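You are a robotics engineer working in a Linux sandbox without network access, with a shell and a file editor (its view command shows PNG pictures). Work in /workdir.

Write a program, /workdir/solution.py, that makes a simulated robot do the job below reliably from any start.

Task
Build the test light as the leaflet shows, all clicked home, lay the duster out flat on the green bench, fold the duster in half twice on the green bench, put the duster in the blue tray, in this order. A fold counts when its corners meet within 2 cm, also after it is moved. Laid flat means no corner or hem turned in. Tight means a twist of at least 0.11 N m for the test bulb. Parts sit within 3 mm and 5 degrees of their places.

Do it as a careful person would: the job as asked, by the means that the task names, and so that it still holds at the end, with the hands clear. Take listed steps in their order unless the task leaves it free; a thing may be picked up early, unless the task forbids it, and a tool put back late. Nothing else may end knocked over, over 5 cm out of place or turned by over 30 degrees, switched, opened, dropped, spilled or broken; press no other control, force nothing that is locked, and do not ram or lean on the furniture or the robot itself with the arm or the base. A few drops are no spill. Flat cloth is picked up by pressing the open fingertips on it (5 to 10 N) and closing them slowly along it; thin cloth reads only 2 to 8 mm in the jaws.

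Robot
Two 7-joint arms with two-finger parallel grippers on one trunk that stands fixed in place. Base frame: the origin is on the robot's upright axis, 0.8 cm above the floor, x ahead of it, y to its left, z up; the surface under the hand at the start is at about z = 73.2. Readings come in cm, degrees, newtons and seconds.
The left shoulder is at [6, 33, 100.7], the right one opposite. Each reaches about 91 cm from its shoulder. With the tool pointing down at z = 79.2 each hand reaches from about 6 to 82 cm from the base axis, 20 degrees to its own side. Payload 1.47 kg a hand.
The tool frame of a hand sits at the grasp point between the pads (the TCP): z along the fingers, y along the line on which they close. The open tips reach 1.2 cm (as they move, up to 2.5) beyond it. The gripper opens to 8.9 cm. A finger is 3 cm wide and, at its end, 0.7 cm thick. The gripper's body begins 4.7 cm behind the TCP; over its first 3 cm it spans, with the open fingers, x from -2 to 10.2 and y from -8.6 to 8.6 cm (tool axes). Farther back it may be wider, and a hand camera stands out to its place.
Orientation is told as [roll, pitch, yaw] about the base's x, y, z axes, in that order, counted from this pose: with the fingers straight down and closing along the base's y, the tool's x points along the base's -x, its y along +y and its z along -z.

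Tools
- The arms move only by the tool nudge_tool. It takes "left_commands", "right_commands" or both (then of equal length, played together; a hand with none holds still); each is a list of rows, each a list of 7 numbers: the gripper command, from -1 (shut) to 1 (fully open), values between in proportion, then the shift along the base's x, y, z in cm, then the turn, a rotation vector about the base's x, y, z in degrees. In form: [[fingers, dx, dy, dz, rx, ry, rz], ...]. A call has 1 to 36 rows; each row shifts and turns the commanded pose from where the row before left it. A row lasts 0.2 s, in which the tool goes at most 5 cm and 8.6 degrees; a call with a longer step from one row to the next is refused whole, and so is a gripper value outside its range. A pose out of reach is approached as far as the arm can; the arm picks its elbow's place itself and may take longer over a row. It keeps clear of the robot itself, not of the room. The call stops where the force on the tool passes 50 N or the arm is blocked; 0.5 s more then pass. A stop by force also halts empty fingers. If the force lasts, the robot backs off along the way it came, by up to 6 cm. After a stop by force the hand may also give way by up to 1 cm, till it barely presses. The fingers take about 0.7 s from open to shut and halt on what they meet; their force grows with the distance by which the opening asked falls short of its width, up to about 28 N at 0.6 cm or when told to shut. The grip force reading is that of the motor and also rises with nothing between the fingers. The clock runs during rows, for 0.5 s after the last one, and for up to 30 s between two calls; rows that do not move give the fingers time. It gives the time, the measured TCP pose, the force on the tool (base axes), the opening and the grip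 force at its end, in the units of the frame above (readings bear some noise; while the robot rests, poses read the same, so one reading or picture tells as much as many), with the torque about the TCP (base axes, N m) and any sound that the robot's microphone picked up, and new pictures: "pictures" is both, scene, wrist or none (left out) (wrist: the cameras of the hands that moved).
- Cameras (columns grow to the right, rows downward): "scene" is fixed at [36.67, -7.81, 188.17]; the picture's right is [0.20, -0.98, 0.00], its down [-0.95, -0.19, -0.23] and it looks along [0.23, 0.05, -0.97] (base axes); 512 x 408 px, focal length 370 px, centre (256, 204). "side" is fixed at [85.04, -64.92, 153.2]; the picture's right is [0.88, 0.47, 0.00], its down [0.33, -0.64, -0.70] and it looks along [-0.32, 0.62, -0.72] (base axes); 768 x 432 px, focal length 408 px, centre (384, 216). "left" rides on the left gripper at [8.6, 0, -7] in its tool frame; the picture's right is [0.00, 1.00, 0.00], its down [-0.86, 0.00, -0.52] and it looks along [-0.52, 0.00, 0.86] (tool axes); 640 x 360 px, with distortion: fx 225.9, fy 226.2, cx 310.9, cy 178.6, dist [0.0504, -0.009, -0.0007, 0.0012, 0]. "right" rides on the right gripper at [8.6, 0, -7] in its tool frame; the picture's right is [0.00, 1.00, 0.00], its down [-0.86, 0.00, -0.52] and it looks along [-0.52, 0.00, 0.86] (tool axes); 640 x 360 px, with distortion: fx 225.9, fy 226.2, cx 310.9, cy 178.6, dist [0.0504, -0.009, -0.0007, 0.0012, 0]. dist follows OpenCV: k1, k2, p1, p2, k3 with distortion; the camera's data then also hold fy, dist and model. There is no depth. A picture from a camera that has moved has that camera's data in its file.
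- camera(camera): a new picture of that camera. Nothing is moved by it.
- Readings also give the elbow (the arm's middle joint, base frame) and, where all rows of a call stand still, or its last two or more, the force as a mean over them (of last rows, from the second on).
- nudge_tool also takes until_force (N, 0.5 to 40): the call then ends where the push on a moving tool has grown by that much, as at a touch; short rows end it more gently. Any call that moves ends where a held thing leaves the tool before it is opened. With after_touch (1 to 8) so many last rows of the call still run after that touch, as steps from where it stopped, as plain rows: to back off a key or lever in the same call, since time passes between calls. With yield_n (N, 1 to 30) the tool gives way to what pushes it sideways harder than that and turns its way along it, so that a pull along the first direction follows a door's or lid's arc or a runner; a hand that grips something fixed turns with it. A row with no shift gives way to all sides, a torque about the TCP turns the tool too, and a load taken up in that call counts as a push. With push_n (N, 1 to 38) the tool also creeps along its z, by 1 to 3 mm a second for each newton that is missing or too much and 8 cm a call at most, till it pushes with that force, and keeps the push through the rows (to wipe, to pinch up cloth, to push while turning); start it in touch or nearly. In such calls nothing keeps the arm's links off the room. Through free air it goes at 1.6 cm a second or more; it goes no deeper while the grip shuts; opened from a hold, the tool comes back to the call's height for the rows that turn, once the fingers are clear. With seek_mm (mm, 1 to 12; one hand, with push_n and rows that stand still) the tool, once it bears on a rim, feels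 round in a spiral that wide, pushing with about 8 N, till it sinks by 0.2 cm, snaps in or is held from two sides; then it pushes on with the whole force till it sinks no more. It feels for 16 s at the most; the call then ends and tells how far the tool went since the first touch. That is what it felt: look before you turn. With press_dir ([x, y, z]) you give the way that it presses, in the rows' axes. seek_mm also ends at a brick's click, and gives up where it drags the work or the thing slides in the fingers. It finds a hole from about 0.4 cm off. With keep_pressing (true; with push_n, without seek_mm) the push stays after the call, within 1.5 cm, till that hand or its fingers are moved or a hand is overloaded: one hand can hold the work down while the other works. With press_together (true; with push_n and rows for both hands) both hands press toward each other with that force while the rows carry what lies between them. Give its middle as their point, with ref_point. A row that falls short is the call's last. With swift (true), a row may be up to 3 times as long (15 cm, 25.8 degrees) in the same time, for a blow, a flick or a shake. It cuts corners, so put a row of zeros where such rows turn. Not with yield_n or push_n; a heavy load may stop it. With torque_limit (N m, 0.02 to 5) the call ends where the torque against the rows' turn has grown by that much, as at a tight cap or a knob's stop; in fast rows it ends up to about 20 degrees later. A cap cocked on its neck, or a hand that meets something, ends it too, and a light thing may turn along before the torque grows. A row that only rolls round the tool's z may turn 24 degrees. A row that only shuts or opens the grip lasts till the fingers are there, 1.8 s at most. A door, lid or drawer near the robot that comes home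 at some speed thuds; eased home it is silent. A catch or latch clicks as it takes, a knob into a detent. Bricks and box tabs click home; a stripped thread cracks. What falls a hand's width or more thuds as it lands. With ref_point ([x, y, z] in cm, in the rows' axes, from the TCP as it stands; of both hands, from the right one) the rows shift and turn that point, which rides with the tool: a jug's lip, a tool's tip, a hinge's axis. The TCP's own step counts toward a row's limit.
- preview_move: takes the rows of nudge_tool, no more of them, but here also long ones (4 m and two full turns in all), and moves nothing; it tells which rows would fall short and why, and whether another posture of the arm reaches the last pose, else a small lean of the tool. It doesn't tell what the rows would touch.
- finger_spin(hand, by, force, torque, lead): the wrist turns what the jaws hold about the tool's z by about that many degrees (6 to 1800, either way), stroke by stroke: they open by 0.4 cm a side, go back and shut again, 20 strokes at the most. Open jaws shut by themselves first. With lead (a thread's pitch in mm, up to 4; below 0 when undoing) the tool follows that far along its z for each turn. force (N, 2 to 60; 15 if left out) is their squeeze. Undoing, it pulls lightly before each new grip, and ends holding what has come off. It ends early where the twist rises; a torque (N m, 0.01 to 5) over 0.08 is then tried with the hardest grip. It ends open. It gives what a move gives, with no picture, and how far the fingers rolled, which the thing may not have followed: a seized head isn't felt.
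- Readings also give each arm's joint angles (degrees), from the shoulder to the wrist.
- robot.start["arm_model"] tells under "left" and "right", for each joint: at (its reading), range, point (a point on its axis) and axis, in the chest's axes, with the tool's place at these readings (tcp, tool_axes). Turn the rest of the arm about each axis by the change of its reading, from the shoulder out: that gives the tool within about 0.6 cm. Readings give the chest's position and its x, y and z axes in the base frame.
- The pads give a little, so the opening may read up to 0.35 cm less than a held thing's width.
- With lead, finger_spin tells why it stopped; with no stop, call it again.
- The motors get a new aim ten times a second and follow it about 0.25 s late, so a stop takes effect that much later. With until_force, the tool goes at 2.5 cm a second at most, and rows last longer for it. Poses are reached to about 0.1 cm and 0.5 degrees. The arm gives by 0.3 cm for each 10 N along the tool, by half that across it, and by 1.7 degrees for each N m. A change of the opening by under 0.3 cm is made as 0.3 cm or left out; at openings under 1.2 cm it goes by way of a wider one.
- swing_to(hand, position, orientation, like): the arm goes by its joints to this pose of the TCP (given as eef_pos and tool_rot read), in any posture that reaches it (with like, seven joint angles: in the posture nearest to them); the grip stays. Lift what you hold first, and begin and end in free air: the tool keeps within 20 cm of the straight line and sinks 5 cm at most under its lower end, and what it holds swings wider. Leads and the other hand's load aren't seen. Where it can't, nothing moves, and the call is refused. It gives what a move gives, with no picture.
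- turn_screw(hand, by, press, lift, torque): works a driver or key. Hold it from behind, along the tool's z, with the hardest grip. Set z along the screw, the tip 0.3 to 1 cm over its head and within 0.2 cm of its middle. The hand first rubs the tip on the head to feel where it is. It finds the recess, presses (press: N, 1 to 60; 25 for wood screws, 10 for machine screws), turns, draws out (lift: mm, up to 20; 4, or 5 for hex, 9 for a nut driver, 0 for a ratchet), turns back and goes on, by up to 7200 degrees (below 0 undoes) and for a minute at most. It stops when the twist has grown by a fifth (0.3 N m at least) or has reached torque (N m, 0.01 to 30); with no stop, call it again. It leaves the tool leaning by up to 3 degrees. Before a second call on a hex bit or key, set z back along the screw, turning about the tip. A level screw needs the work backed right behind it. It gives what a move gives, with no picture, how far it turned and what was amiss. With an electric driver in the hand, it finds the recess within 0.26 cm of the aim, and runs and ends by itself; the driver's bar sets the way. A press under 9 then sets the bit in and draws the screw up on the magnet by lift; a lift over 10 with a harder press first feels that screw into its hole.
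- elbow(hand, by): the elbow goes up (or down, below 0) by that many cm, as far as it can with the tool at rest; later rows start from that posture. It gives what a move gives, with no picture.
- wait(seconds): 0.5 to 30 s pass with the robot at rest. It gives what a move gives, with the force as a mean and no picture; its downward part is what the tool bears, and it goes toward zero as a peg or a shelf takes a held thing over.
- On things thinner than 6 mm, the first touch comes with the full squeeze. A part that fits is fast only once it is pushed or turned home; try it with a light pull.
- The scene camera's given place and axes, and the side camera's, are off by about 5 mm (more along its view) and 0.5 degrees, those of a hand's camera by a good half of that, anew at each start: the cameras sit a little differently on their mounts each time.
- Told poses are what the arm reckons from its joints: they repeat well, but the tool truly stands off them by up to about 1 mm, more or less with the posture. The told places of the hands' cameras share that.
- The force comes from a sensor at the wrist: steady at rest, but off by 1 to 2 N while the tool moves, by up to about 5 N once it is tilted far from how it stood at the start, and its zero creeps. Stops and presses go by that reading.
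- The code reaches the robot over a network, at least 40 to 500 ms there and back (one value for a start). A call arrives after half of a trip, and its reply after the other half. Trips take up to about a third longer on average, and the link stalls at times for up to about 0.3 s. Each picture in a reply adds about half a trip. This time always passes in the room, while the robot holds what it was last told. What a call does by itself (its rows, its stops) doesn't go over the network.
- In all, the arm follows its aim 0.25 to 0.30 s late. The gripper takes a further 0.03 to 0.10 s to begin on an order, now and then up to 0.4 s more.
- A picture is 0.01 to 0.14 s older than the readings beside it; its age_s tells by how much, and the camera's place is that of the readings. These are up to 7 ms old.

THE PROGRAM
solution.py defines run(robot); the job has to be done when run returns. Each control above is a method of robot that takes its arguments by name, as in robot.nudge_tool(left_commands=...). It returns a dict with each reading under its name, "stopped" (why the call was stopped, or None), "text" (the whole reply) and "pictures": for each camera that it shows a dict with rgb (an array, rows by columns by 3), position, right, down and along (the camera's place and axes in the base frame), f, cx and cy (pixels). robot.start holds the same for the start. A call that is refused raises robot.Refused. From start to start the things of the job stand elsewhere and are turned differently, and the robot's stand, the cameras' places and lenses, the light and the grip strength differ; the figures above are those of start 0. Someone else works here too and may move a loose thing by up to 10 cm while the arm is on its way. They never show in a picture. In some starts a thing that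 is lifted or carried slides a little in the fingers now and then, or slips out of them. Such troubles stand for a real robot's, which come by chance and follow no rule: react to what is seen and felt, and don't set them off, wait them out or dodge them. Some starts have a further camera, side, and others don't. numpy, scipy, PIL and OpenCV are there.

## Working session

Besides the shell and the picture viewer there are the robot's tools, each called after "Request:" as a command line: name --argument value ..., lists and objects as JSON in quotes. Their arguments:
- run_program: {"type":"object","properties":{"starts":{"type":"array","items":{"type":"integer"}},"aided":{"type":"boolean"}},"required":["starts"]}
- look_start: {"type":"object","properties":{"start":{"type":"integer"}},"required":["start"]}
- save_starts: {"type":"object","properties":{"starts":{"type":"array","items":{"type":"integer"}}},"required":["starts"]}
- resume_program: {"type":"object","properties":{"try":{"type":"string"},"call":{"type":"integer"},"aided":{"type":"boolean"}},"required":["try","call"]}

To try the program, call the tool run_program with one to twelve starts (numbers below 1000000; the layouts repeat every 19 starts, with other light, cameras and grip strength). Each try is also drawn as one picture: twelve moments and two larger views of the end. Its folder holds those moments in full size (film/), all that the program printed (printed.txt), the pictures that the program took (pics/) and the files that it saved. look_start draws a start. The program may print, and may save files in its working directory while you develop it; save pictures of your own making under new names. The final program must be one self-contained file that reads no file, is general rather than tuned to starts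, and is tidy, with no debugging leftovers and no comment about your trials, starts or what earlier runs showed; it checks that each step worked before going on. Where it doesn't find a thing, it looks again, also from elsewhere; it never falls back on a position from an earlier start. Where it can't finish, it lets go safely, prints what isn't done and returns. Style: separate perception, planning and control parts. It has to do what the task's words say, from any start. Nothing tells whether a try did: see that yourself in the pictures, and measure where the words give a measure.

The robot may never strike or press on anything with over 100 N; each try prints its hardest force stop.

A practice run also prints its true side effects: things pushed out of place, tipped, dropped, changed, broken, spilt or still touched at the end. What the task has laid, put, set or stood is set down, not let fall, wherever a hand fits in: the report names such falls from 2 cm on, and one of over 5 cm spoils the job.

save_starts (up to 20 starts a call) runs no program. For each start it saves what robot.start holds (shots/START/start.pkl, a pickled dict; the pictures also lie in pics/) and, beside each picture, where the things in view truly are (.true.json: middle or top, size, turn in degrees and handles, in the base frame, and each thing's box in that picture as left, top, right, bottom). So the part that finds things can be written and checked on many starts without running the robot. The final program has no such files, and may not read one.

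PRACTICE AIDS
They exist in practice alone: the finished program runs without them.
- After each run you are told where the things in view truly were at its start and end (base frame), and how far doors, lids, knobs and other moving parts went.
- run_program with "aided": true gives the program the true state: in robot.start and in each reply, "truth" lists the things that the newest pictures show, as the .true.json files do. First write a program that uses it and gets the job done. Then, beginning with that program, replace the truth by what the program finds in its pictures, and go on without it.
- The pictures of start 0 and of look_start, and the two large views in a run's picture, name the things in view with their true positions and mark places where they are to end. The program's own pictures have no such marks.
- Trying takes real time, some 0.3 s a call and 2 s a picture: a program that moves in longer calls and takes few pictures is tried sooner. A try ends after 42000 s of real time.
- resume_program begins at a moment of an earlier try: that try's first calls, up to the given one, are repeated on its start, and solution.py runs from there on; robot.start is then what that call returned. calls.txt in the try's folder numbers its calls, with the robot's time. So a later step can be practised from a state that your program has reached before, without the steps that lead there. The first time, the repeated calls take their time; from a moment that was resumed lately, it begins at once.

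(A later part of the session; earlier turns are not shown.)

Request:
resume_program --try "048_start10" --call 124 --aided true

```text
start 10: the program ran to its end; ended at 299 s after 22 calls; force stops 0; side effects: none; picture: runs/049_start10/film.png
truly, at the start (base frame, cm): skirt ring middle [42.9, -14.4, 73.9], turned -165.0 degrees; bulb holder middle [73.3, -5.7, 75.0], turned 55.0 degrees; test bulb middle [46.6, 0.5, 75.0], turned 160.0 degrees; switch module middle [69.5, -13.2, 74.2], turned 115.0 degrees; fuse bridge middle [62.4, 3.1, 73.7], turned 36.0 degrees; pilot neon middle [49.5, -9.0, 73.7], turned 156.0 degrees; probe terminal middle [60.5, -23.7, 73.7], turned 92.0 degrees; duster middle [54.9, 20.9, 74.7], its own corners [[49.1, 29.4, 73.1], [50.1, 19.6, 73.2], [55.7, 14.1, 75.4], [60.2, 25.5, 73.1]], 30% lying open; green bench top [65.2, -29.4, 73.0], turned -98.0 degrees; blue tray top [61.2, 45.5, 73.4], turned -98.0 degrees; solder reel middle [50.1, -39.3, 77.4], turned -98.0 degrees; folded beige shorts middle [46.5, -41.3, 75.4], turned -97.0 degrees; folded beige shorts middle [44.5, -42.5, 73.8], turned -100.0 degrees; leaflet middle [89.4, -8.0, 86.3], turned -93.0 degrees; red tape middle [42.4, -46.7, 77.2], turned -98.0 degrees; dish middle [67.5, -47.9, 74.1], turned -98.0 degrees
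truly, at the end (base frame, cm): skirt ring middle [42.9, -14.4, 73.9], turned -165.0 degrees; bulb holder middle [73.3, -5.7, 75.0], turned 55.0 degrees; test bulb middle [48.5, -1.4, 75.0], turned -60.0 degrees; switch module middle [69.5, -13.2, 74.2], turned 115.0 degrees; fuse bridge middle [74.4, 3.5, 73.7], turned 70.0 degrees; pilot neon middle [49.5, -9.0, 73.7], turned 156.0 degrees; probe terminal middle [60.5, -23.7, 73.7], turned 92.0 degrees; duster middle [53.8, 15.5, 74.3], its own corners [[45.1, 20.5, 73.1], [51.6, 17.6, 73.2], [54.2, 11.4, 73.1], [55.0, 27.4, 73.1]], 32% lying open; green bench top [65.2, -29.4, 73.0], turned -98.0 degrees; blue tray top [61.2, 45.5, 73.4], turned -98.0 degrees; red tape middle [42.4, -46.7, 77.2], turned -98.0 degrees; solder reel middle [50.1, -39.3, 77.4], turned -98.0 degrees; folded beige shorts middle [46.5, -41.3, 75.4], turned -97.0 degrees; folded beige shorts middle [44.5, -42.5, 73.8], turned -100.0 degrees; blue tray middle [61.2, 45.5, 74.4], turned -98.0 degrees; dish middle [67.5, -47.9, 74.1], turned -98.0 degrees
```

```bash
cd /workdir && ./last.sh 0.8
```

```text
  81 pinch [(1.09, np.float64(5.4))]
  91 up 1.05 [[-12.7, 38.9, 0.2], [-10.9, 15.2, 0.2], [-11.2, 14.3, 0.1], [-12.6, 38.8, 0.1]]
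 105 hang [[-10.8, 33.9, 0.8], [-9.7, 26.8, 3.0], [-4.1, 21.0, 0.1], [-11.0, 37.9, 0.1]]
 128 laid 1.05 [[-14.3, 28.1, 0.1], [-7.7, 26.3, 0.2], [-4.2, 20.6, 0.1], [-5.7, 36.4, 0.1]]
 136 open 3.04 [[-14.5, 28.3, 0.1], [-7.6, 26.3, 0.2], [-4.2, 20.6, 0.1], [-5.6, 36.5, 0.1]]
 141 fold2 t294 0.32 [[-14.5, 28.3, 0.1], [-7.6, 26.3, 0.2], [-4.2, 20.6, 0.1], [-5.6, 36.5, 0.1]]
146 298.2 s camera
```

View /workdir/view/a.png

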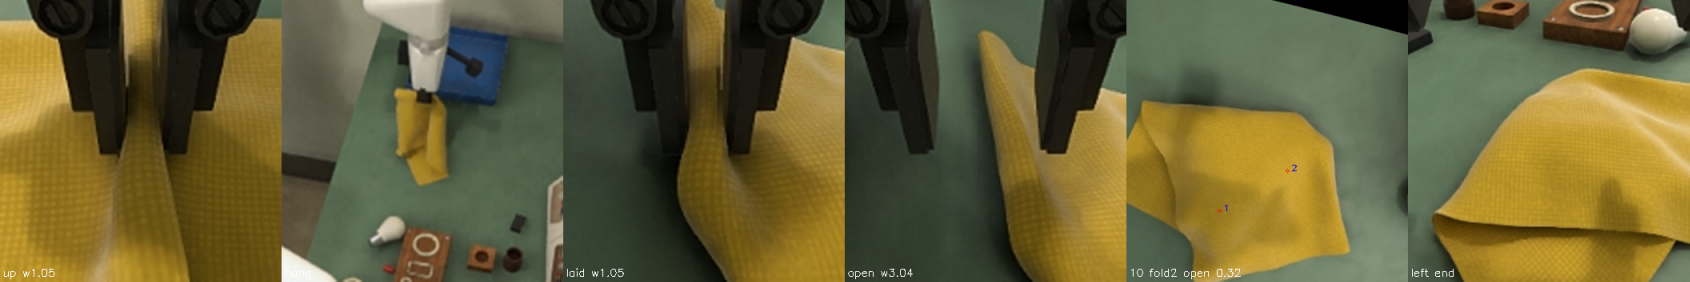

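```bash
cd /workdir && cat >> dev/ch.py <<'E'
def grab(h,p,az,inward,w=3.2,gap=.3,push=6,thick=.6):
    """trapped-edge pinch at edge point p"""
    for k,ww in enumerate((w,w+.55,w-.5,w+1.1)):
        a=p+inward*(ww/2-gap); R=easy(h,[*a,0],az)[:3,:3]
        pinch2((h,),[a],[R],ww,push=push)
        if .1<h.opening<thick: return a
        snap(h,'bad'); h.fingers(1.3,2.2,ww,push_n=3); h.move(raised(h.pose,3))
    raise Mishap('no pinch')
def flip(L,h,F,p,along,az,target,w=3.2,lean=38,short=2.2,low=1.2,see=True):
    h.swing(easy(h,[*p,14],az)); a=grab(h,p,az,along,w); b=target()-along*short
    st=[]
    for t in np.linspace(0,1,9)[1:]:
        s=(1-np.cos(np.pi*t))/2; z=low*s+9.5*np.sin(np.pi*t)
        st.append(easy(h,[*(a+(b-a)*s),z],az,lean=-along*lean*np.clip(1.6*t-.5,0,1)))
    h.move(*st[:4],step=2.5)
    if see: sideview(L,F,[*(a+b)/2,5],'mid')
    h.move(*st[4:],step=2); snap(h,'end')
    h.play([h.row(np.eye(4),pose_of([*along*.7,.35]),v) for v in(1.3,1.6,1.6,1.6,1.6,1.6)]); h.commanded=None; snap(h,'open'); lift(h,10)
E
cat > dev/e7.py <<'E'
def run(robot):
    L,l,r,F=rig(robot)
    try:
        l.view(); C=corners(F)[:,:2]; along=unit(C[2]-C[3]); across=np.array([-along[1],along[0]])
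        flip(L,l,F,C[3]+across*5.5,along,bearing(across),lambda:(l.view(),corners(F)[2,:2]+across*5.5)[1])
        c=corners(F).mean(0)[:2]-along*6+across*6; survey(l,c,'fold2',H=26,half=12)
        peek(l,[c[0],c[1]-2,0],-110,25,22,'end',100)
    except Exception as e: log('EXC',repr(e))
E
./build.sh dev/ch.py dev/e7.py
```

```text
(no output)
```

Request:
resume_program --try "048_start10" --call 124 --aided true

```text
start 10: the program ran to its end; ended at 298 s after 21 calls; force stops 0; side effects: none; picture: runs/050_start10/film.png
truly, at the start (base frame, cm): skirt ring middle [42.9, -14.4, 73.9], turned -165.0 degrees; bulb holder middle [73.3, -5.7, 75.0], turned 55.0 degrees; test bulb middle [46.6, 0.5, 75.0], turned 160.0 degrees; switch module middle [69.5, -13.2, 74.2], turned 115.0 degrees; fuse bridge middle [62.4, 3.1, 73.7], turned 36.0 degrees; pilot neon middle [49.5, -9.0, 73.7], turned 156.0 degrees; probe terminal middle [60.5, -23.7, 73.7], turned 92.0 degrees; duster middle [54.9, 20.9, 74.7], its own corners [[49.1, 29.4, 73.1], [50.1, 19.6, 73.2], [55.7, 14.1, 75.4], [60.2, 25.5, 73.1]], 30% lying open; green bench top [65.2, -29.4, 73.0], turned -98.0 degrees; blue tray top [61.2, 45.5, 73.4], turned -98.0 degrees; solder reel middle [50.1, -39.3, 77.4], turned -98.0 degrees; folded beige shorts middle [46.5, -41.3, 75.4], turned -97.0 degrees; folded beige shorts middle [44.5, -42.5, 73.8], turned -100.0 degrees; leaflet middle [89.4, -8.0, 86.3], turned -93.0 degrees; red tape middle [42.4, -46.7, 77.2], turned -98.0 degrees; dish middle [67.5, -47.9, 74.1], turned -98.0 degrees
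truly, at the end (base frame, cm): skirt ring middle [42.9, -14.4, 73.9], turned -165.0 degrees; bulb holder middle [73.3, -5.7, 75.0], turned 55.0 degrees; test bulb middle [45.7, -2.3, 75.0], turned -62.0 degrees; switch module middle [69.5, -13.2, 74.2], turned 115.0 degrees; fuse bridge middle [74.4, 3.5, 73.7], turned 70.0 degrees; pilot neon middle [49.5, -9.0, 73.7], turned 156.0 degrees; probe terminal middle [60.5, -23.7, 73.7], turned 92.0 degrees; duster middle [52.8, 11.0, 73.5], its own corners [[46.6, 2.9, 74.2], [46.3, 6.0, 73.2], [46.1, 5.6, 73.1], [46.9, 7.6, 76.4]], 26% lying open; green bench top [65.2, -29.4, 73.0], turned -98.0 degrees; blue tray top [61.2, 45.5, 73.4], turned -98.0 degrees; red tape middle [42.4, -46.7, 77.2], turned -98.0 degrees; solder reel middle [50.1, -39.3, 77.4], turned -98.0 degrees; folded beige shorts middle [46.5, -41.3, 75.4], turned -97.0 degrees; folded beige shorts middle [44.5, -42.5, 73.8], turned -100.0 degrees; dish middle [67.5, -47.9, 74.1], turned -98.0 degrees; leaflet middle [89.4, -8.0, 86.3], turned -93.0 degrees
```

```bash
cd /workdir && ./last.sh 0.8
```

```text
  51 pinch [(0.31, np.float64(5.9))]
  73 mid [[-11.9, 29.3, 10.5], [-10.9, 14.3, 0.2], [-11.2, 13.7, 0.1], [-11.5, 29.5, 9.9]]
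  94 end 0.2 [[-10.8, 16.6, 3.0], [-10.8, 14.1, 0.2], [-11.2, 13.6, 0.1], [-10.1, 17.7, 2.8]]
 107 open 1.64 [[-10.5, 11.1, 1.2], [-11.3, 14.1, 0.2], [-11.4, 13.7, 0.1], [-10.9, 15.8, 3.4]]
 112 fold2 t295 0.26 [[-10.5, 11.1, 1.2], [-11.3, 14.1, 0.2], [-11.4, 13.7, 0.1], [-10.9, 15.8, 3.4]]
145 298.0 s camera
```

View /workdir/view/a.png

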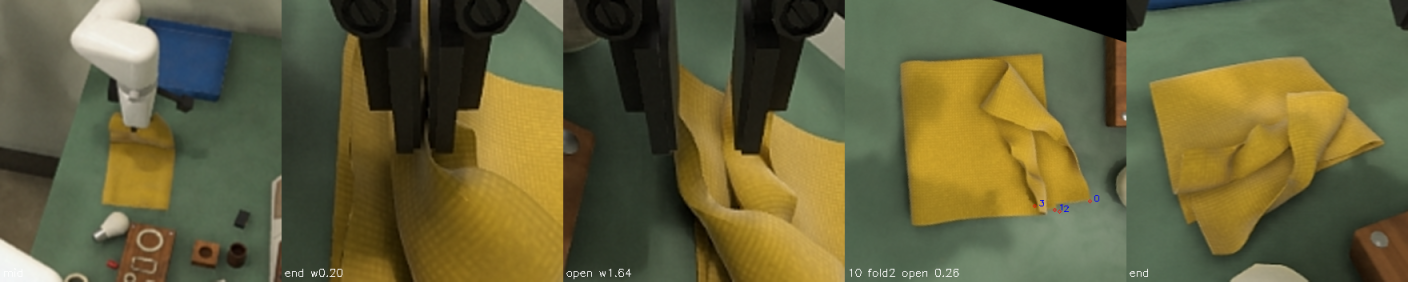

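```bash
cd /workdir && python - <<'E'
s=open('/workdir/dev/ch.py').read()
s=s.replace("""    pinch2(hs,ps,[easy(h,[*a,0],b)[:3,:3] for h,a,b in zip(hs,ps,azs)],w,push=push,n=7)
""","""    for k in range(4):
        pinch2(hs,[p+along*(0,.4,-.4,0)[k] for p in ps],[easy(h,[*a,0],b)[:3,:3] for h,a,b in zip(hs,ps,azs)],w,push=push,n=7)
        if all(.1<h.opening<.62 for h in hs): break
        snap(hs[0],'bad')
        for h in hs: h.fingers(1.3,2.2,3.3,w,push_n=3); h.move(raised(h.pose,3))
""")
open('/workdir/dev/ch.py','w').write(s)
E
cat > dev/e7.py <<'E'
def run(robot):
    L,l,r,F=rig(robot)
    try:
        l.view(); C=corners(F)[:,:2]; along=unit(C[2]-C[3]); across=np.array([-along[1],along[0]])
        midfold(L,(l,),F,[(C[2]+C[3])/2+across*5.5],along,[bearing(across)],w=6.5,hang=11)
        c=corners(F).mean(0)[:2]+along*6+across*6; survey(l,c,'fold2',H=26,half=12)
        peek(l,[c[0],c[1]+2,0],110,25,22,'left end',100)
    except Exception as e: log('EXC',repr(e))
E
./build.sh dev/ch.py dev/e7.py
```

```text
(no output)
```

Request:
resume_program --try "048_start10" --call 124 --aided true

```text
start 10: the program ran to its end; ended at 301 s after 22 calls; force stops 0; side effects: none; picture: runs/051_start10/film.png
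truly, at the start (base frame, cm): skirt ring middle [42.9, -14.4, 73.9], turned -165.0 degrees; bulb holder middle [73.3, -5.7, 75.0], turned 55.0 degrees; test bulb middle [46.6, 0.5, 75.0], turned 160.0 degrees; switch module middle [69.5, -13.2, 74.2], turned 115.0 degrees; fuse bridge middle [62.4, 3.1, 73.7], turned 36.0 degrees; pilot neon middle [49.5, -9.0, 73.7], turned 156.0 degrees; probe terminal middle [60.5, -23.7, 73.7], turned 92.0 degrees; duster middle [54.9, 20.9, 74.7], its own corners [[49.1, 29.4, 73.1], [50.1, 19.6, 73.2], [55.7, 14.1, 75.4], [60.2, 25.5, 73.1]], 30% lying open; green bench top [65.2, -29.4, 73.0], turned -98.0 degrees; blue tray top [61.2, 45.5, 73.4], turned -98.0 degrees; solder reel middle [50.1, -39.3, 77.4], turned -98.0 degrees; folded beige shorts middle [46.5, -41.3, 75.4], turned -97.0 degrees; folded beige shorts middle [44.5, -42.5, 73.8], turned -100.0 degrees; leaflet middle [89.4, -8.0, 86.3], turned -93.0 degrees; red tape middle [42.4, -46.7, 77.2], turned -98.0 degrees; dish middle [67.5, -47.9, 74.1], turned -98.0 degrees
truly, at the end (base frame, cm): skirt ring middle [42.9, -14.4, 73.9], turned -165.0 degrees; bulb holder middle [73.3, -5.7, 75.0], turned 55.0 degrees; test bulb middle [48.2, -2.1, 75.0], turned -62.0 degrees; switch module middle [69.5, -13.2, 74.2], turned 115.0 degrees; fuse bridge middle [74.4, 3.5, 73.7], turned 70.0 degrees; pilot neon middle [49.5, -9.0, 73.7], turned 156.0 degrees; probe terminal middle [60.5, -23.7, 73.7], turned 92.0 degrees; duster middle [52.9, 13.4, 73.7], its own corners [[46.3, 19.6, 73.3], [47.1, 18.9, 73.1], [46.6, 19.1, 73.1], [46.6, 19.6, 73.3]], 25% lying open; green bench top [65.2, -29.4, 73.0], turned -98.0 degrees; blue tray top [61.2, 45.5, 73.4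], turned -98.0 degrees; red tape middle [42.4, -46.7, 77.2], turned -98.0 degrees; solder reel middle [50.1, -39.3, 77.4], turned -98.0 degrees; folded beige shorts middle [46.5, -41.3, 75.4], turned -97.0 degrees; folded beige shorts middle [44.5, -42.5, 73.8], turned -100.0 degrees; blue tray middle [61.2, 45.5, 74.4], turned -98.0 degrees; dish middle [67.5, -47.9, 74.1], turned -98.0 degrees
```

```bash
cd /workdir && ./last.sh 0.8
```

```text
  63 pinch [(0.27, np.float64(5.9))]
  72 up 0.27 [[-13.1, 37.1, 0.2], [-11.9, 16.0, 0.2], [-12.6, 15.4, 0.1], [-13.1, 37.0, 0.1]]
  90 hang [[-13.2, 33.2, 2.2], [-12.1, 31.5, 1.8], [-13.3, 31.1, 0.1], [-13.0, 32.6, 2.1]]
 117 laid 0.27 [[-13.1, 27.6, 0.3], [-12.3, 27.0, 0.1], [-12.8, 27.1, 0.1], [-12.9, 27.7, 0.3]]
 127 open 3.0 [[-13.1, 27.6, 0.3], [-12.3, 27.0, 0.1], [-12.8, 27.1, 0.1], [-12.8, 27.6, 0.3]]
 131 fold2 t297 0.25 [[-13.1, 27.6, 0.3], [-12.3, 27.0, 0.1], [-12.8, 27.1, 0.1], [-12.8, 27.6, 0.3]]
146 301.1 s camera
```

View /workdir/view/a.png

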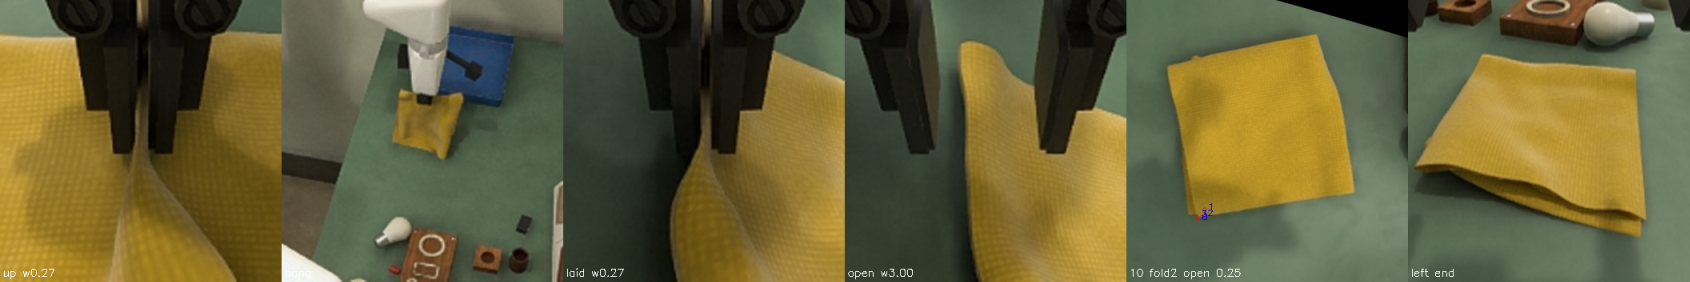

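```bash
cd /workdir
cat > dev/e7.py <<'E'
def run(robot):
    L,l,r,F=rig(robot)
    try:
        c=corners(F).mean(0)[:2] if l.view() else 0; survey(l,c+[6,-6],'start',H=26,half=12); P,m=cloth_mask(survey.v,c+[6,-6],12)
        B=cv2.boxPoints(cv2.minAreaRect(P[m].astype(np.float32))); c=B.mean(0); M=(B+np.roll(B,1,0))/2; e=M[np.argmin(M[:,1])]; inward=unit(c-e)
        az=bearing(inward)-90; l.swing(easy(l,[*e,14],az)); a=grab(l,e,az,inward,w=5.3,thick=.9)
        l.move(easy(l,[*a,2],az),step=2); snap(l,'up'); l.move(easy(l,[*a+inward*4,10],az),easy(l,[*a+inward*4,15],az),step=2.5); sideview(L,F,[*c,8],'hang')
        T=apply(inverse(F),TRUTH['blue tray']['top'])[:2]; d=np.array([0,-1.]); at=lambda s,z:easy(l,[*(T+d*s),z+.4],0)
        l.move(at(-7,15),step=3); l.move(at(-7,11.5),at(-3,9),at(1,6),at(4.5,2.5),at(5,.8),step=1.5); snap(l,'laid')
        l.fingers(1.3,2.5,3.5,4.5); snap(l,'open'); lift(l,10); survey(l,T,'tray',H=26,half=12)
    except Exception as e: log('EXC',repr(e))
E
./build.sh dev/ch.py dev/e7.py
```

```text
(no output)
```

Request:
resume_program --try "051_start10" --call 146 --aided true

```text
start 10: the program ran to its end; ended at 345 s after 23 calls; force stops 0; side effects: none; picture: runs/052_start10/film.png
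truly, at the start (base frame, cm): skirt ring middle [42.9, -14.4, 73.9], turned -165.0 degrees; bulb holder middle [73.3, -5.7, 75.0], turned 55.0 degrees; test bulb middle [46.6, 0.5, 75.0], turned 160.0 degrees; switch module middle [69.5, -13.2, 74.2], turned 115.0 degrees; fuse bridge middle [62.4, 3.1, 73.7], turned 36.0 degrees; pilot neon middle [49.5, -9.0, 73.7], turned 156.0 degrees; probe terminal middle [60.5, -23.7, 73.7], turned 92.0 degrees; duster middle [54.9, 20.9, 74.7], its own corners [[49.1, 29.4, 73.1], [50.1, 19.6, 73.2], [55.7, 14.1, 75.4], [60.2, 25.5, 73.1]], 30% lying open; green bench top [65.2, -29.4, 73.0], turned -98.0 degrees; blue tray top [61.2, 45.5, 73.4], turned -98.0 degrees; solder reel middle [50.1, -39.3, 77.4], turned -98.0 degrees; folded beige shorts middle [46.5, -41.3, 75.4], turned -97.0 degrees; folded beige shorts middle [44.5, -42.5, 73.8], turned -100.0 degrees; leaflet middle [89.4, -8.0, 86.3], turned -93.0 degrees; red tape middle [42.4, -46.7, 77.2], turned -98.0 degrees; dish middle [67.5, -47.9, 74.1], turned -98.0 degrees
truly, at the end (base frame, cm): skirt ring middle [42.9, -14.4, 73.9], turned -165.0 degrees; bulb holder middle [73.3, -5.7, 75.0], turned 55.0 degrees; test bulb middle [48.2, -2.1, 75.0], turned -62.0 degrees; switch module middle [69.5, -13.2, 74.2], turned 115.0 degrees; fuse bridge middle [74.4, 3.5, 73.7], turned 70.0 degrees; pilot neon middle [49.5, -9.0, 73.7], turned 156.0 degrees; probe terminal middle [60.5, -23.7, 73.7], turned 92.0 degrees; duster middle [60.5, 44.2, 74.0], its own corners [[52.4, 47.7, 73.5], [56.4, 49.3, 73.5], [55.6, 53.2, 73.5], [55.0, 51.0, 73.9]], 27% lying open; green bench top [65.2, -29.4, 73.0], turned -98.0 degrees; blue tray top [61.2, 45.5, 73.4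], turned -98.0 degrees; blue tray middle [61.2, 45.5, 74.4], turned -98.0 degrees; red tape middle [42.4, -46.7, 77.2], turned -98.0 degrees; solder reel middle [50.1, -39.3, 77.4], turned -98.0 degrees; folded beige shorts middle [46.5, -41.3, 75.4], turned -97.0 degrees; folded beige shorts middle [44.5, -42.5, 73.8], turned -100.0 degrees; dish middle [67.5, -47.9, 74.1], turned -98.0 degrees
```

```bash
cd /workdir && ./last.sh 0.8
```

```text
 150 start t308 0.25 [[-13.1, 27.6, 0.3], [-12.3, 27.0, 0.1], [-12.8, 27.1, 0.1], [-12.8, 27.6, 0.3]]
 207 pinch [(0.59, np.float64(6.3))]
 224 up 0.23 [[-13.9, 22.5, 0.1], [-12.7, 25.1, 0.2], [-12.9, 25.4, 0.1], [-13.1, 25.9, 0.4]]
 243 hang [[-13.3, 22.2, 9.6], [-8.5, 18.9, 3.9], [-10.5, 18.9, 2.6], [-10.9, 19.9, 4.5]]
 309 laid 0.27 [[-11.2, 55.4, 0.5], [-7.2, 58.3, 0.5], [-8.6, 62.0, 0.5], [-9.0, 59.8, 0.8]]
 328 open 4.49 [[-11.0, 56.2, 0.5], [-7.3, 58.4, 0.5], [-8.6, 62.1, 0.5], [-8.9, 59.9, 0.9]]
 338 tray t344 0.27 [[-11.0, 56.2, 0.5], [-7.3, 58.4, 0.5], [-8.6, 62.1, 0.5], [-8.9, 59.9, 0.9]]
169 344.7 s camera
```

View /workdir/view/a.png

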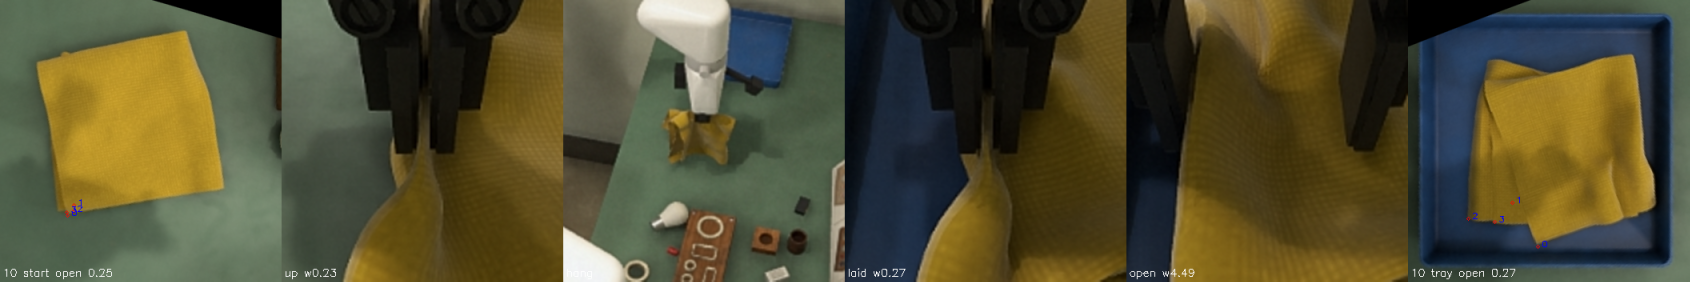

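```bash
cd /workdir && cat >> dev/ch.py <<'E'
def packet(l,F):
    c=corners(F).mean(0)[:2] if l.view() else 0; survey(l,c+[6,-6],'start',H=26,half=12); _TOP[0]-=1; P,m=cloth_mask(survey.v,c+[6,-6],12)
    B=cv2.boxPoints(cv2.minAreaRect(P[m].astype(np.float32))); c=B.mean(0); M=(B+np.roll(B,1,0))/2; e=M[np.argmin(M[:,1])]; v=unit(c-e); return c,np.array([v[1],-v[0]]),v
E
cat > dev/e7.py <<'E'
def run(robot):
    L,l,r,F=rig(robot)
    try:
        c,u,v=packet(l,F); a=c+v*1; az=bearing(v); w=6.5
        l.swing(easy(l,[*a,14],az)); pinch2((l,),[a],[attitude(az)],w,push=12,n=7)
        l.move(easy(l,[*a,2],az),step=2); snap(l,'up'); l.move(easy(l,[*a,9],az),step=2.5); snap(l,'hang'); sideview(L,F,[*c,8],'hang')
        l.move(easy(l,[*a,.6],az),step=1.5); snap(l,'laid')
        l.fingers(0,1.3,2.5,3.5,4.5,5.5,w,push_n=5); snap(l,'open'); lift(l,10); survey(l,c,'tray',H=26,half=12)
    except Exception as e: log('EXC',repr(e))
E
./build.sh dev/ch.py dev/e7.py
```

```text
(no output)
```

Request:
resume_program --try "051_start10" --call 146 --aided true

```text
start 10: the program ran to its end; ended at 343 s after 23 calls; force stops 0; side effects: none; picture: runs/053_start10/film.png
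truly, at the start (base frame, cm): skirt ring middle [42.9, -14.4, 73.9], turned -165.0 degrees; bulb holder middle [73.3, -5.7, 75.0], turned 55.0 degrees; test bulb middle [46.6, 0.5, 75.0], turned 160.0 degrees; switch module middle [69.5, -13.2, 74.2], turned 115.0 degrees; fuse bridge middle [62.4, 3.1, 73.7], turned 36.0 degrees; pilot neon middle [49.5, -9.0, 73.7], turned 156.0 degrees; probe terminal middle [60.5, -23.7, 73.7], turned 92.0 degrees; duster middle [54.9, 20.9, 74.7], its own corners [[49.1, 29.4, 73.1], [50.1, 19.6, 73.2], [55.7, 14.1, 75.4], [60.2, 25.5, 73.1]], 30% lying open; green bench top [65.2, -29.4, 73.0], turned -98.0 degrees; blue tray top [61.2, 45.5, 73.4], turned -98.0 degrees; solder reel middle [50.1, -39.3, 77.4], turned -98.0 degrees; folded beige shorts middle [46.5, -41.3, 75.4], turned -97.0 degrees; folded beige shorts middle [44.5, -42.5, 73.8], turned -100.0 degrees; leaflet middle [89.4, -8.0, 86.3], turned -93.0 degrees; red tape middle [42.4, -46.7, 77.2], turned -98.0 degrees; dish middle [67.5, -47.9, 74.1], turned -98.0 degrees
truly, at the end (base frame, cm): skirt ring middle [42.9, -14.4, 73.9], turned -165.0 degrees; bulb holder middle [73.3, -5.7, 75.0], turned 55.0 degrees; test bulb middle [48.2, -2.1, 75.0], turned -62.0 degrees; switch module middle [69.5, -13.2, 74.2], turned 115.0 degrees; fuse bridge middle [74.4, 3.5, 73.7], turned 70.0 degrees; pilot neon middle [49.5, -9.0, 73.7], turned 156.0 degrees; probe terminal middle [60.5, -23.7, 73.7], turned 92.0 degrees; duster middle [53.9, 13.6, 73.9], its own corners [[47.3, 19.4, 73.1], [51.9, 18.3, 73.1], [51.3, 20.4, 73.4], [47.8, 19.5, 73.4]], 24% lying open; green bench top [65.2, -29.4, 73.0], turned -98.0 degrees; blue tray top [61.2, 45.5, 73.4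], turned -98.0 degrees; red tape middle [42.4, -46.7, 77.2], turned -98.0 degrees; solder reel middle [50.1, -39.3, 77.4], turned -98.0 degrees; folded beige shorts middle [46.5, -41.3, 75.4], turned -97.0 degrees; folded beige shorts middle [44.5, -42.5, 73.8], turned -100.0 degrees; dish middle [67.5, -47.9, 74.1], turned -98.0 degrees; blue tray middle [61.2, 45.5, 74.4], turned -98.0 degrees
```

```bash
cd /workdir && ./last.sh 0.8
```

```text
   8 start t308 0.25 [[-13.1, 27.6, 0.3], [-12.3, 27.0, 0.1], [-12.8, 27.1, 0.1], [-12.8, 27.6, 0.3]]
 103 pinch [(0.62, np.float64(11.9))]
 120 up 0.51 [[-10.6, 27.9, 0.3], [-9.9, 27.2, 0.1], [-10.4, 27.7, 0.1], [-10.3, 27.8, 0.3]]
 142 hang 0.51 [[-7.7, 28.5, 5.7], [-7.2, 27.6, 5.1], [-6.5, 27.9, 4.1], [-7.7, 28.2, 5.4]]
 148 hang [[-7.8, 28.5, 5.7], [-7.2, 27.6, 5.1], [-6.5, 27.9, 4.0], [-7.7, 28.2, 5.4]]
 173 laid 0.51 [[-10.3, 27.5, 0.5], [-7.0, 27.6, 0.1], [-7.3, 28.9, 0.4], [-10.2, 27.4, 0.4]]
 200 open 6.55 [[-12.4, 27.4, 0.1], [-7.6, 26.9, 0.1], [-8.4, 28.9, 0.6], [-11.8, 27.6, 0.3]]
 210 tray t342 0.24 [[-12.1, 27.5, 0.1], [-7.4, 27.1, 0.1], [-8.3, 29.1, 0.4], [-11.6, 27.7, 0.4]]
169 342.9 s camera
```

View /workdir/view/a.png

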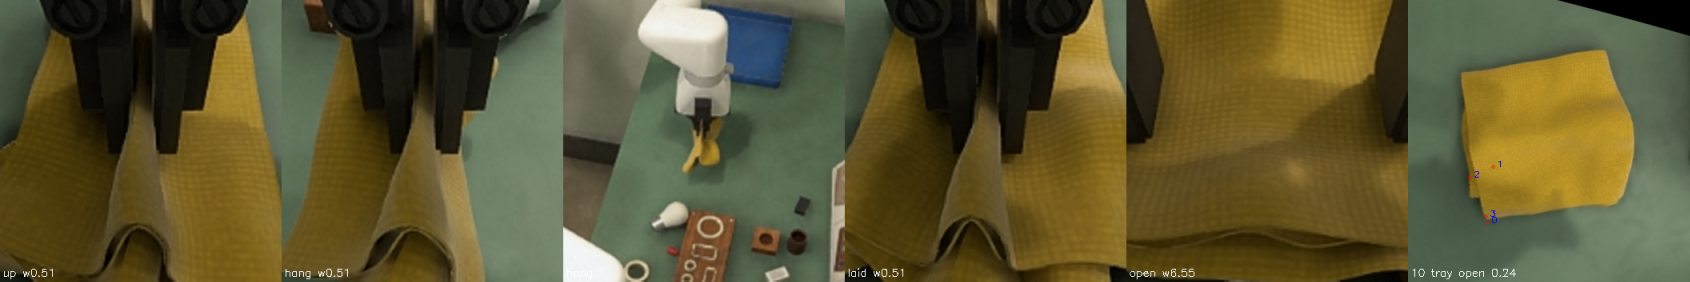

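```bash
cd /workdir && cat >> dev/ch.py <<'E'
def carry(L,l,F,a,inward,w,push,hang):
    az=bearing(inward)-90
    l.swing(easy(l,[*a,14],az)); pinch2((l,),[a],[attitude(az)],w,push=push,n=7)
    l.move(easy(l,[*a,2],az),step=2); snap(l,'up'); l.move(easy(l,[*a+inward*2,hang+5],az),step=2.5); snap(l,'hang')
    T=apply(inverse(F),TRUTH['blue tray']['top'])[:2]; d=-np.round(inward); az=bearing(d)+90; at=lambda s,z:easy(l,[*(T+d*s),z+.4],az)
    l.move(at(-6,hang+5),step=3); l.move(at(-6,hang+.7),at(-2,hang-1.2),at(2,hang*.4),at(3.5,.6),step=1.5); snap(l,'laid')
    l.fingers(1.3,2.5,3.5,4.5,w+1); snap(l,'open'); lift(l,10); survey(l,T,'tray',H=26,half=12)
E
cat > dev/e7.py <<'E'
def run(robot):
    L,l,r,F=rig(robot)
    try:
        c,u,v=packet(l,F); carry(L,l,F,c-v*2.5,v,6.,12,6.5)
    except Exception as e: log('EXC',repr(e))
E
./build.sh dev/ch.py dev/e7.py
```

```text
(no output)
```

Request:
resume_program --try "051_start10" --call 146 --aided true

```text
start 10: the program ran to its end; ended at 340 s after 23 calls; force stops 0; side effects: none; picture: runs/054_start10/film.png
truly, at the start (base frame, cm): skirt ring middle [42.9, -14.4, 73.9], turned -165.0 degrees; bulb holder middle [73.3, -5.7, 75.0], turned 55.0 degrees; test bulb middle [46.6, 0.5, 75.0], turned 160.0 degrees; switch module middle [69.5, -13.2, 74.2], turned 115.0 degrees; fuse bridge middle [62.4, 3.1, 73.7], turned 36.0 degrees; pilot neon middle [49.5, -9.0, 73.7], turned 156.0 degrees; probe terminal middle [60.5, -23.7, 73.7], turned 92.0 degrees; duster middle [54.9, 20.9, 74.7], its own corners [[49.1, 29.4, 73.1], [50.1, 19.6, 73.2], [55.7, 14.1, 75.4], [60.2, 25.5, 73.1]], 30% lying open; green bench top [65.2, -29.4, 73.0], turned -98.0 degrees; blue tray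 top [61.2, 45.5, 73.4], turned -98.0 degrees; solder reel middle [50.1, -39.3, 77.4], turned -98.0 degrees; folded beige shorts middle [46.5, -41.3, 75.4], turned -97.0 degrees; folded beige shorts middle [44.5, -42.5, 73.8], turned -100.0 degrees; leaflet middle [89.4, -8.0, 86.3], turned -93.0 degrees; red tape middle [42.4, -46.7, 77.2], turned -98.0 degrees; dish middle [67.5, -47.9, 74.1], turned -98.0 degrees
truly, at the end (base frame, cm): skirt ring middle [42.9, -14.4, 73.9], turned -165.0 degrees; bulb holder middle [73.3, -5.7, 75.0], turned 55.0 degrees; test bulb middle [48.2, -2.1, 75.0], turned -62.0 degrees; switch module middle [69.5, -13.2, 74.2], turned 115.0 degrees; fuse bridge middle [74.4, 3.5, 73.7], turned 70.0 degrees; pilot neon middle [49.5, -9.0, 73.7], turned 156.0 degrees; probe terminal middle [60.5, -23.7, 73.7], turned 92.0 degrees; duster middle [61.8, 45.8, 74.4], its own corners [[53.6, 50.2, 73.7], [54.7, 42.9, 73.5], [57.0, 36.7, 74.7], [63.7, 43.4, 73.5]], 24% lying open; green bench top [65.2, -29.4, 73.0], turned -98.0 degrees; blue tray top [61.2, 45.5, 73.4], turned -98.0 degrees; blue tray middle [61.2, 45.5, 74.4], turned -98.0 degrees; red tape middle [42.4, -46.7, 77.2], turned -98.0 degrees; solder reel middle [50.1, -39.3, 77.4], turned -98.0 degrees; folded beige shorts middle [46.5, -41.3, 75.4], turned -97.0 degrees; folded beige shorts middle [44.5, -42.5, 73.8], turned -100.0 degrees; dish middle [67.5, -47.9, 74.1], turned -98.0 degrees
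```

```bash
cd /workdir && ./last.sh 0.8
```

```text
   8 start t308 0.25 [[-13.1, 27.6, 0.3], [-12.3, 27.0, 0.1], [-12.8, 27.1, 0.1], [-12.8, 27.6, 0.3]]
  45 pinch [(1.05, np.float64(12.6))]
  56 up 1.01 [[-13.5, 25.5, 0.2], [-12.6, 25.7, 0.1], [-13.0, 25.9, 0.1], [-13.2, 25.6, 0.3]]
  68 hang 1.01 [[-12.0, 21.8, 4.9], [-11.1, 25.3, 0.4], [-11.0, 25.9, 0.1], [-8.8, 26.2, 0.5]]
  99 laid 1.01 [[-9.3, 58.5, 1.1], [-8.1, 51.7, 0.5], [-5.0, 46.0, 1.7], [0.8, 53.5, 0.5]]
 112 open 6.98 [[-10.2, 58.9, 0.8], [-8.1, 51.8, 0.5], [-4.9, 46.0, 1.7], [0.8, 53.6, 0.5]]
 121 tray t339 0.24 [[-10.2, 58.9, 0.7], [-8.1, 51.8, 0.5], [-4.9, 46.0, 1.7], [0.8, 53.6, 0.5]]
169 339.2 s camera
```

View /workdir/view/a.png

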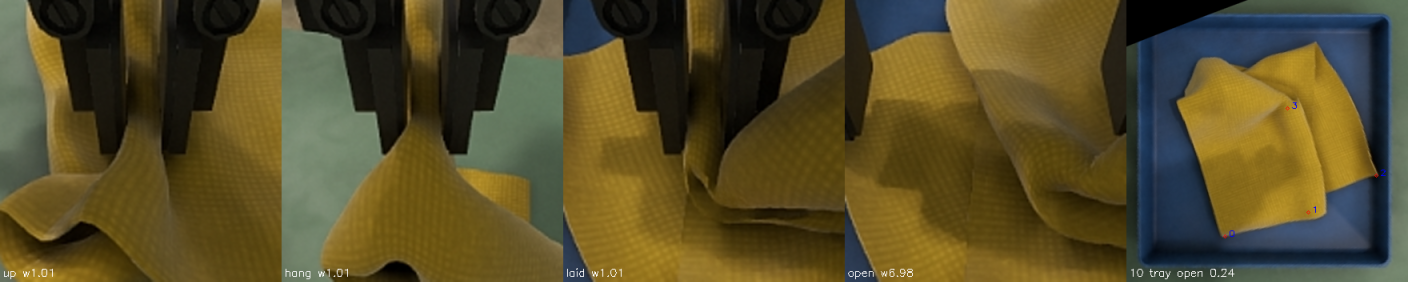

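```bash
cd /workdir && python - <<'E'
s=open('/workdir/dev/ch.py').read()
s=s.replace("l.swing(easy(l,[*a,14],az)); pinch2((l,),[a],[attitude(az)],w,push=push,n=7)\n","""l.swing(easy(l,[*a,14],az))
    for k in range(4):
        pinch2((l,),[a+inward*(0,.55,.25,.8)[k]],[attitude(az)],w,push=push,n=7)
        if .4<l.opening<.8: break
        snap(l,'bad'); l.fingers(*np.linspace(1.3,w,6),push_n=push); l.move(raised(l.pose,3)); snap(l,'undone')
""")
open('/workdir/dev/ch.py','w').write(s)
E
./build.sh dev/ch.py dev/e7.py
```

```text
(no output)
```

Request:
resume_program --try "051_start10" --call 146 --aided true

```text
start 10: the program ran to its end; ended at 333 s after 13 calls; force stops 0; side effects: none; picture: runs/055_start10/film.png
truly, at the start (base frame, cm): skirt ring middle [42.9, -14.4, 73.9], turned -165.0 degrees; bulb holder middle [73.3, -5.7, 75.0], turned 55.0 degrees; test bulb middle [46.6, 0.5, 75.0], turned 160.0 degrees; switch module middle [69.5, -13.2, 74.2], turned 115.0 degrees; fuse bridge middle [62.4, 3.1, 73.7], turned 36.0 degrees; pilot neon middle [49.5, -9.0, 73.7], turned 156.0 degrees; probe terminal middle [60.5, -23.7, 73.7], turned 92.0 degrees; duster middle [54.9, 20.9, 74.7], its own corners [[49.1, 29.4, 73.1], [50.1, 19.6, 73.2], [55.7, 14.1, 75.4], [60.2, 25.5, 73.1]], 30% lying open; green bench top [65.2, -29.4, 73.0], turned -98.0 degrees; blue tray top [61.2, 45.5, 73.4], turned -98.0 degrees; solder reel middle [50.1, -39.3, 77.4], turned -98.0 degrees; folded beige shorts middle [46.5, -41.3, 75.4], turned -97.0 degrees; folded beige shorts middle [44.5, -42.5, 73.8], turned -100.0 degrees; leaflet middle [89.4, -8.0, 86.3], turned -93.0 degrees; red tape middle [42.4, -46.7, 77.2], turned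 -98.0 degrees; dish middle [67.5, -47.9, 74.1], turned -98.0 degrees
truly, at the end (base frame, cm): skirt ring middle [42.9, -14.4, 73.9], turned -165.0 degrees; bulb holder middle [73.3, -5.7, 75.0], turned 55.0 degrees; test bulb middle [48.2, -2.1, 75.0], turned -62.0 degrees; switch module middle [69.5, -13.2, 74.2], turned 115.0 degrees; fuse bridge middle [74.4, 3.5, 73.7], turned 70.0 degrees; pilot neon middle [49.5, -9.0, 73.7], turned 156.0 degrees; probe terminal middle [60.5, -23.7, 73.7], turned 92.0 degrees; duster middle [53.2, 13.0, 73.6], its own corners [[46.5, 18.6, 73.3], [47.3, 18.4, 73.1], [47.1, 18.8, 73.1], [46.8, 18.8, 73.4]], 25% lying open; green bench top [65.2, -29.4, 73.0], turned -98.0 degrees; blue tray top [61.2, 45.5, 73.4], turned -98.0 degrees; red tape middle [42.4, -46.7, 77.2], turned -98.0 degrees; solder reel middle [50.1, -39.3, 77.4], turned -98.0 degrees; folded beige shorts middle [46.5, -41.3, 75.4], turned -97.0 degrees; folded beige shorts middle [44.5, -42.5, 73.8], turned -100.0 degrees; blue tray middle [61.2, 45.5, 74.4], turned -98.0 degrees; dish middle [67.5, -47.9, 74.1], turned -98.0 degrees
```

```bash
cd /workdir && ./last.sh 0.7; cp view/a.png view/b.png; sed -i 's/carry(L,l,F,c-v\*2.5,v,6.,12,6.5)/carry(L,l,F,c+u*2.2+v*1.5,-u,6.5,12,5.7)/' dev/e7.py; ./build.sh dev/ch.py dev/e7.py
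```

```text
   8 start t308 0.25 [[-13.1, 27.6, 0.3], [-12.3, 27.0, 0.1], [-12.8, 27.1, 0.1], [-12.8, 27.6, 0.3]]
  48 pinch [(1.09, np.float64(11.4))]
  53 bad 1.09 [[-12.6, 25.1, 0.3], [-11.8, 24.9, 0.1], [-12.2, 25.1, 0.1], [-12.4, 25.3, 0.3]]
 131    # 9 nudge_tool STOPPED stopped in row 1 (left hand): the held thing left the tool; the commanded pose is now the measured one
 131 EXC Mishap('stopped in row 1 (left hand): the held thing left the tool; the commanded pose is now the measured one')
159 332.4 s nudge_tool
```

Request:
resume_program --try "051_start10" --call 146 --aided true

```text
start 10: the program ran to its end; ended at 346 s after 23 calls; force stops 0; side effects: none; picture: runs/056_start10/film.png
truly, at the start (base frame, cm): skirt ring middle [42.9, -14.4, 73.9], turned -165.0 degrees; bulb holder middle [73.3, -5.7, 75.0], turned 55.0 degrees; test bulb middle [46.6, 0.5, 75.0], turned 160.0 degrees; switch module middle [69.5, -13.2, 74.2], turned 115.0 degrees; fuse bridge middle [62.4, 3.1, 73.7], turned 36.0 degrees; pilot neon middle [49.5, -9.0, 73.7], turned 156.0 degrees; probe terminal middle [60.5, -23.7, 73.7], turned 92.0 degrees; duster middle [54.9, 20.9, 74.7], its own corners [[49.1, 29.4, 73.1], [50.1, 19.6, 73.2], [55.7, 14.1, 75.4], [60.2, 25.5, 73.1]], 30% lying open; green bench top [65.2, -29.4, 73.0], turned -98.0 degrees; blue tray top [61.2, 45.5, 73.4], turned -98.0 degrees; solder reel middle [50.1, -39.3, 77.4], turned -98.0 degrees; folded beige shorts middle [46.5, -41.3, 75.4], turned -97.0 degrees; folded beige shorts middle [44.5, -42.5, 73.8], turned -100.0 degrees; leaflet middle [89.4, -8.0, 86.3], turned -93.0 degrees; red tape middle [42.4, -46.7, 77.2], turned -98.0 degrees; dish middle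 [67.5, -47.9, 74.1], turned -98.0 degrees
truly, at the end (base frame, cm): skirt ring middle [42.9, -14.4, 73.9], turned -165.0 degrees; bulb holder middle [73.3, -5.7, 75.0], turned 55.0 degrees; test bulb middle [48.2, -2.1, 75.0], turned -62.0 degrees; switch module middle [69.5, -13.2, 74.2], turned 115.0 degrees; fuse bridge middle [74.4, 3.5, 73.7], turned 70.0 degrees; pilot neon middle [49.5, -9.0, 73.7], turned 156.0 degrees; probe terminal middle [60.5, -23.7, 73.7], turned 92.0 degrees; duster middle [63.1, 43.9, 74.3], its own corners [[58.7, 51.2, 73.8], [58.7, 49.9, 73.5], [58.5, 50.4, 73.5], [58.5, 50.8, 73.7]], 22% lying open; green bench top [65.2, -29.4, 73.0], turned -98.0 degrees; blue tray top [61.2, 45.5, 73.4], turned -98.0 degrees; blue tray middle [61.2, 45.5, 74.4], turned -98.0 degrees; red tape middle [42.4, -46.7, 77.2], turned -98.0 degrees; solder reel middle [50.1, -39.3, 77.4], turned -98.0 degrees; folded beige shorts middle [46.5, -41.3, 75.4], turned -97.0 degrees; folded beige shorts middle [44.5, -42.5, 73.8], turned -100.0 degrees; dish middle [67.5, -47.9, 74.1], turned -98.0 degrees
```

```bash
cd /workdir && ./last.sh 0.7
```

```text
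   9 start t308 0.25 [[-13.1, 27.6, 0.3], [-12.3, 27.0, 0.1], [-12.8, 27.1, 0.1], [-12.8, 27.6, 0.3]]
  89 pinch [(0.66, np.float64(11.4))]
 103 up 0.62 [[-11.1, 28.1, 0.3], [-10.3, 27.4, 0.1], [-10.7, 27.5, 0.1], [-10.9, 28.1, 0.3]]
 120 hang 0.62 [[-7.3, 28.8, 4.7], [-6.8, 27.4, 4.0], [-5.7, 28.5, 3.7], [-7.3, 28.2, 4.1]]
 173 laid 0.62 [[-5.1, 60.6, 0.8], [-4.9, 59.3, 0.5], [-5.2, 59.8, 0.5], [-5.1, 60.2, 0.7]]
 188 open 7.57 [[-5.3, 60.6, 0.8], [-5.1, 59.3, 0.5], [-5.4, 59.8, 0.5], [-5.4, 60.2, 0.7]]
 194 tray t345 0.22 [[-5.3, 60.6, 0.8], [-5.1, 59.3, 0.5], [-5.4, 59.8, 0.5], [-5.4, 60.2, 0.7]]
169 345.5 s camera
```

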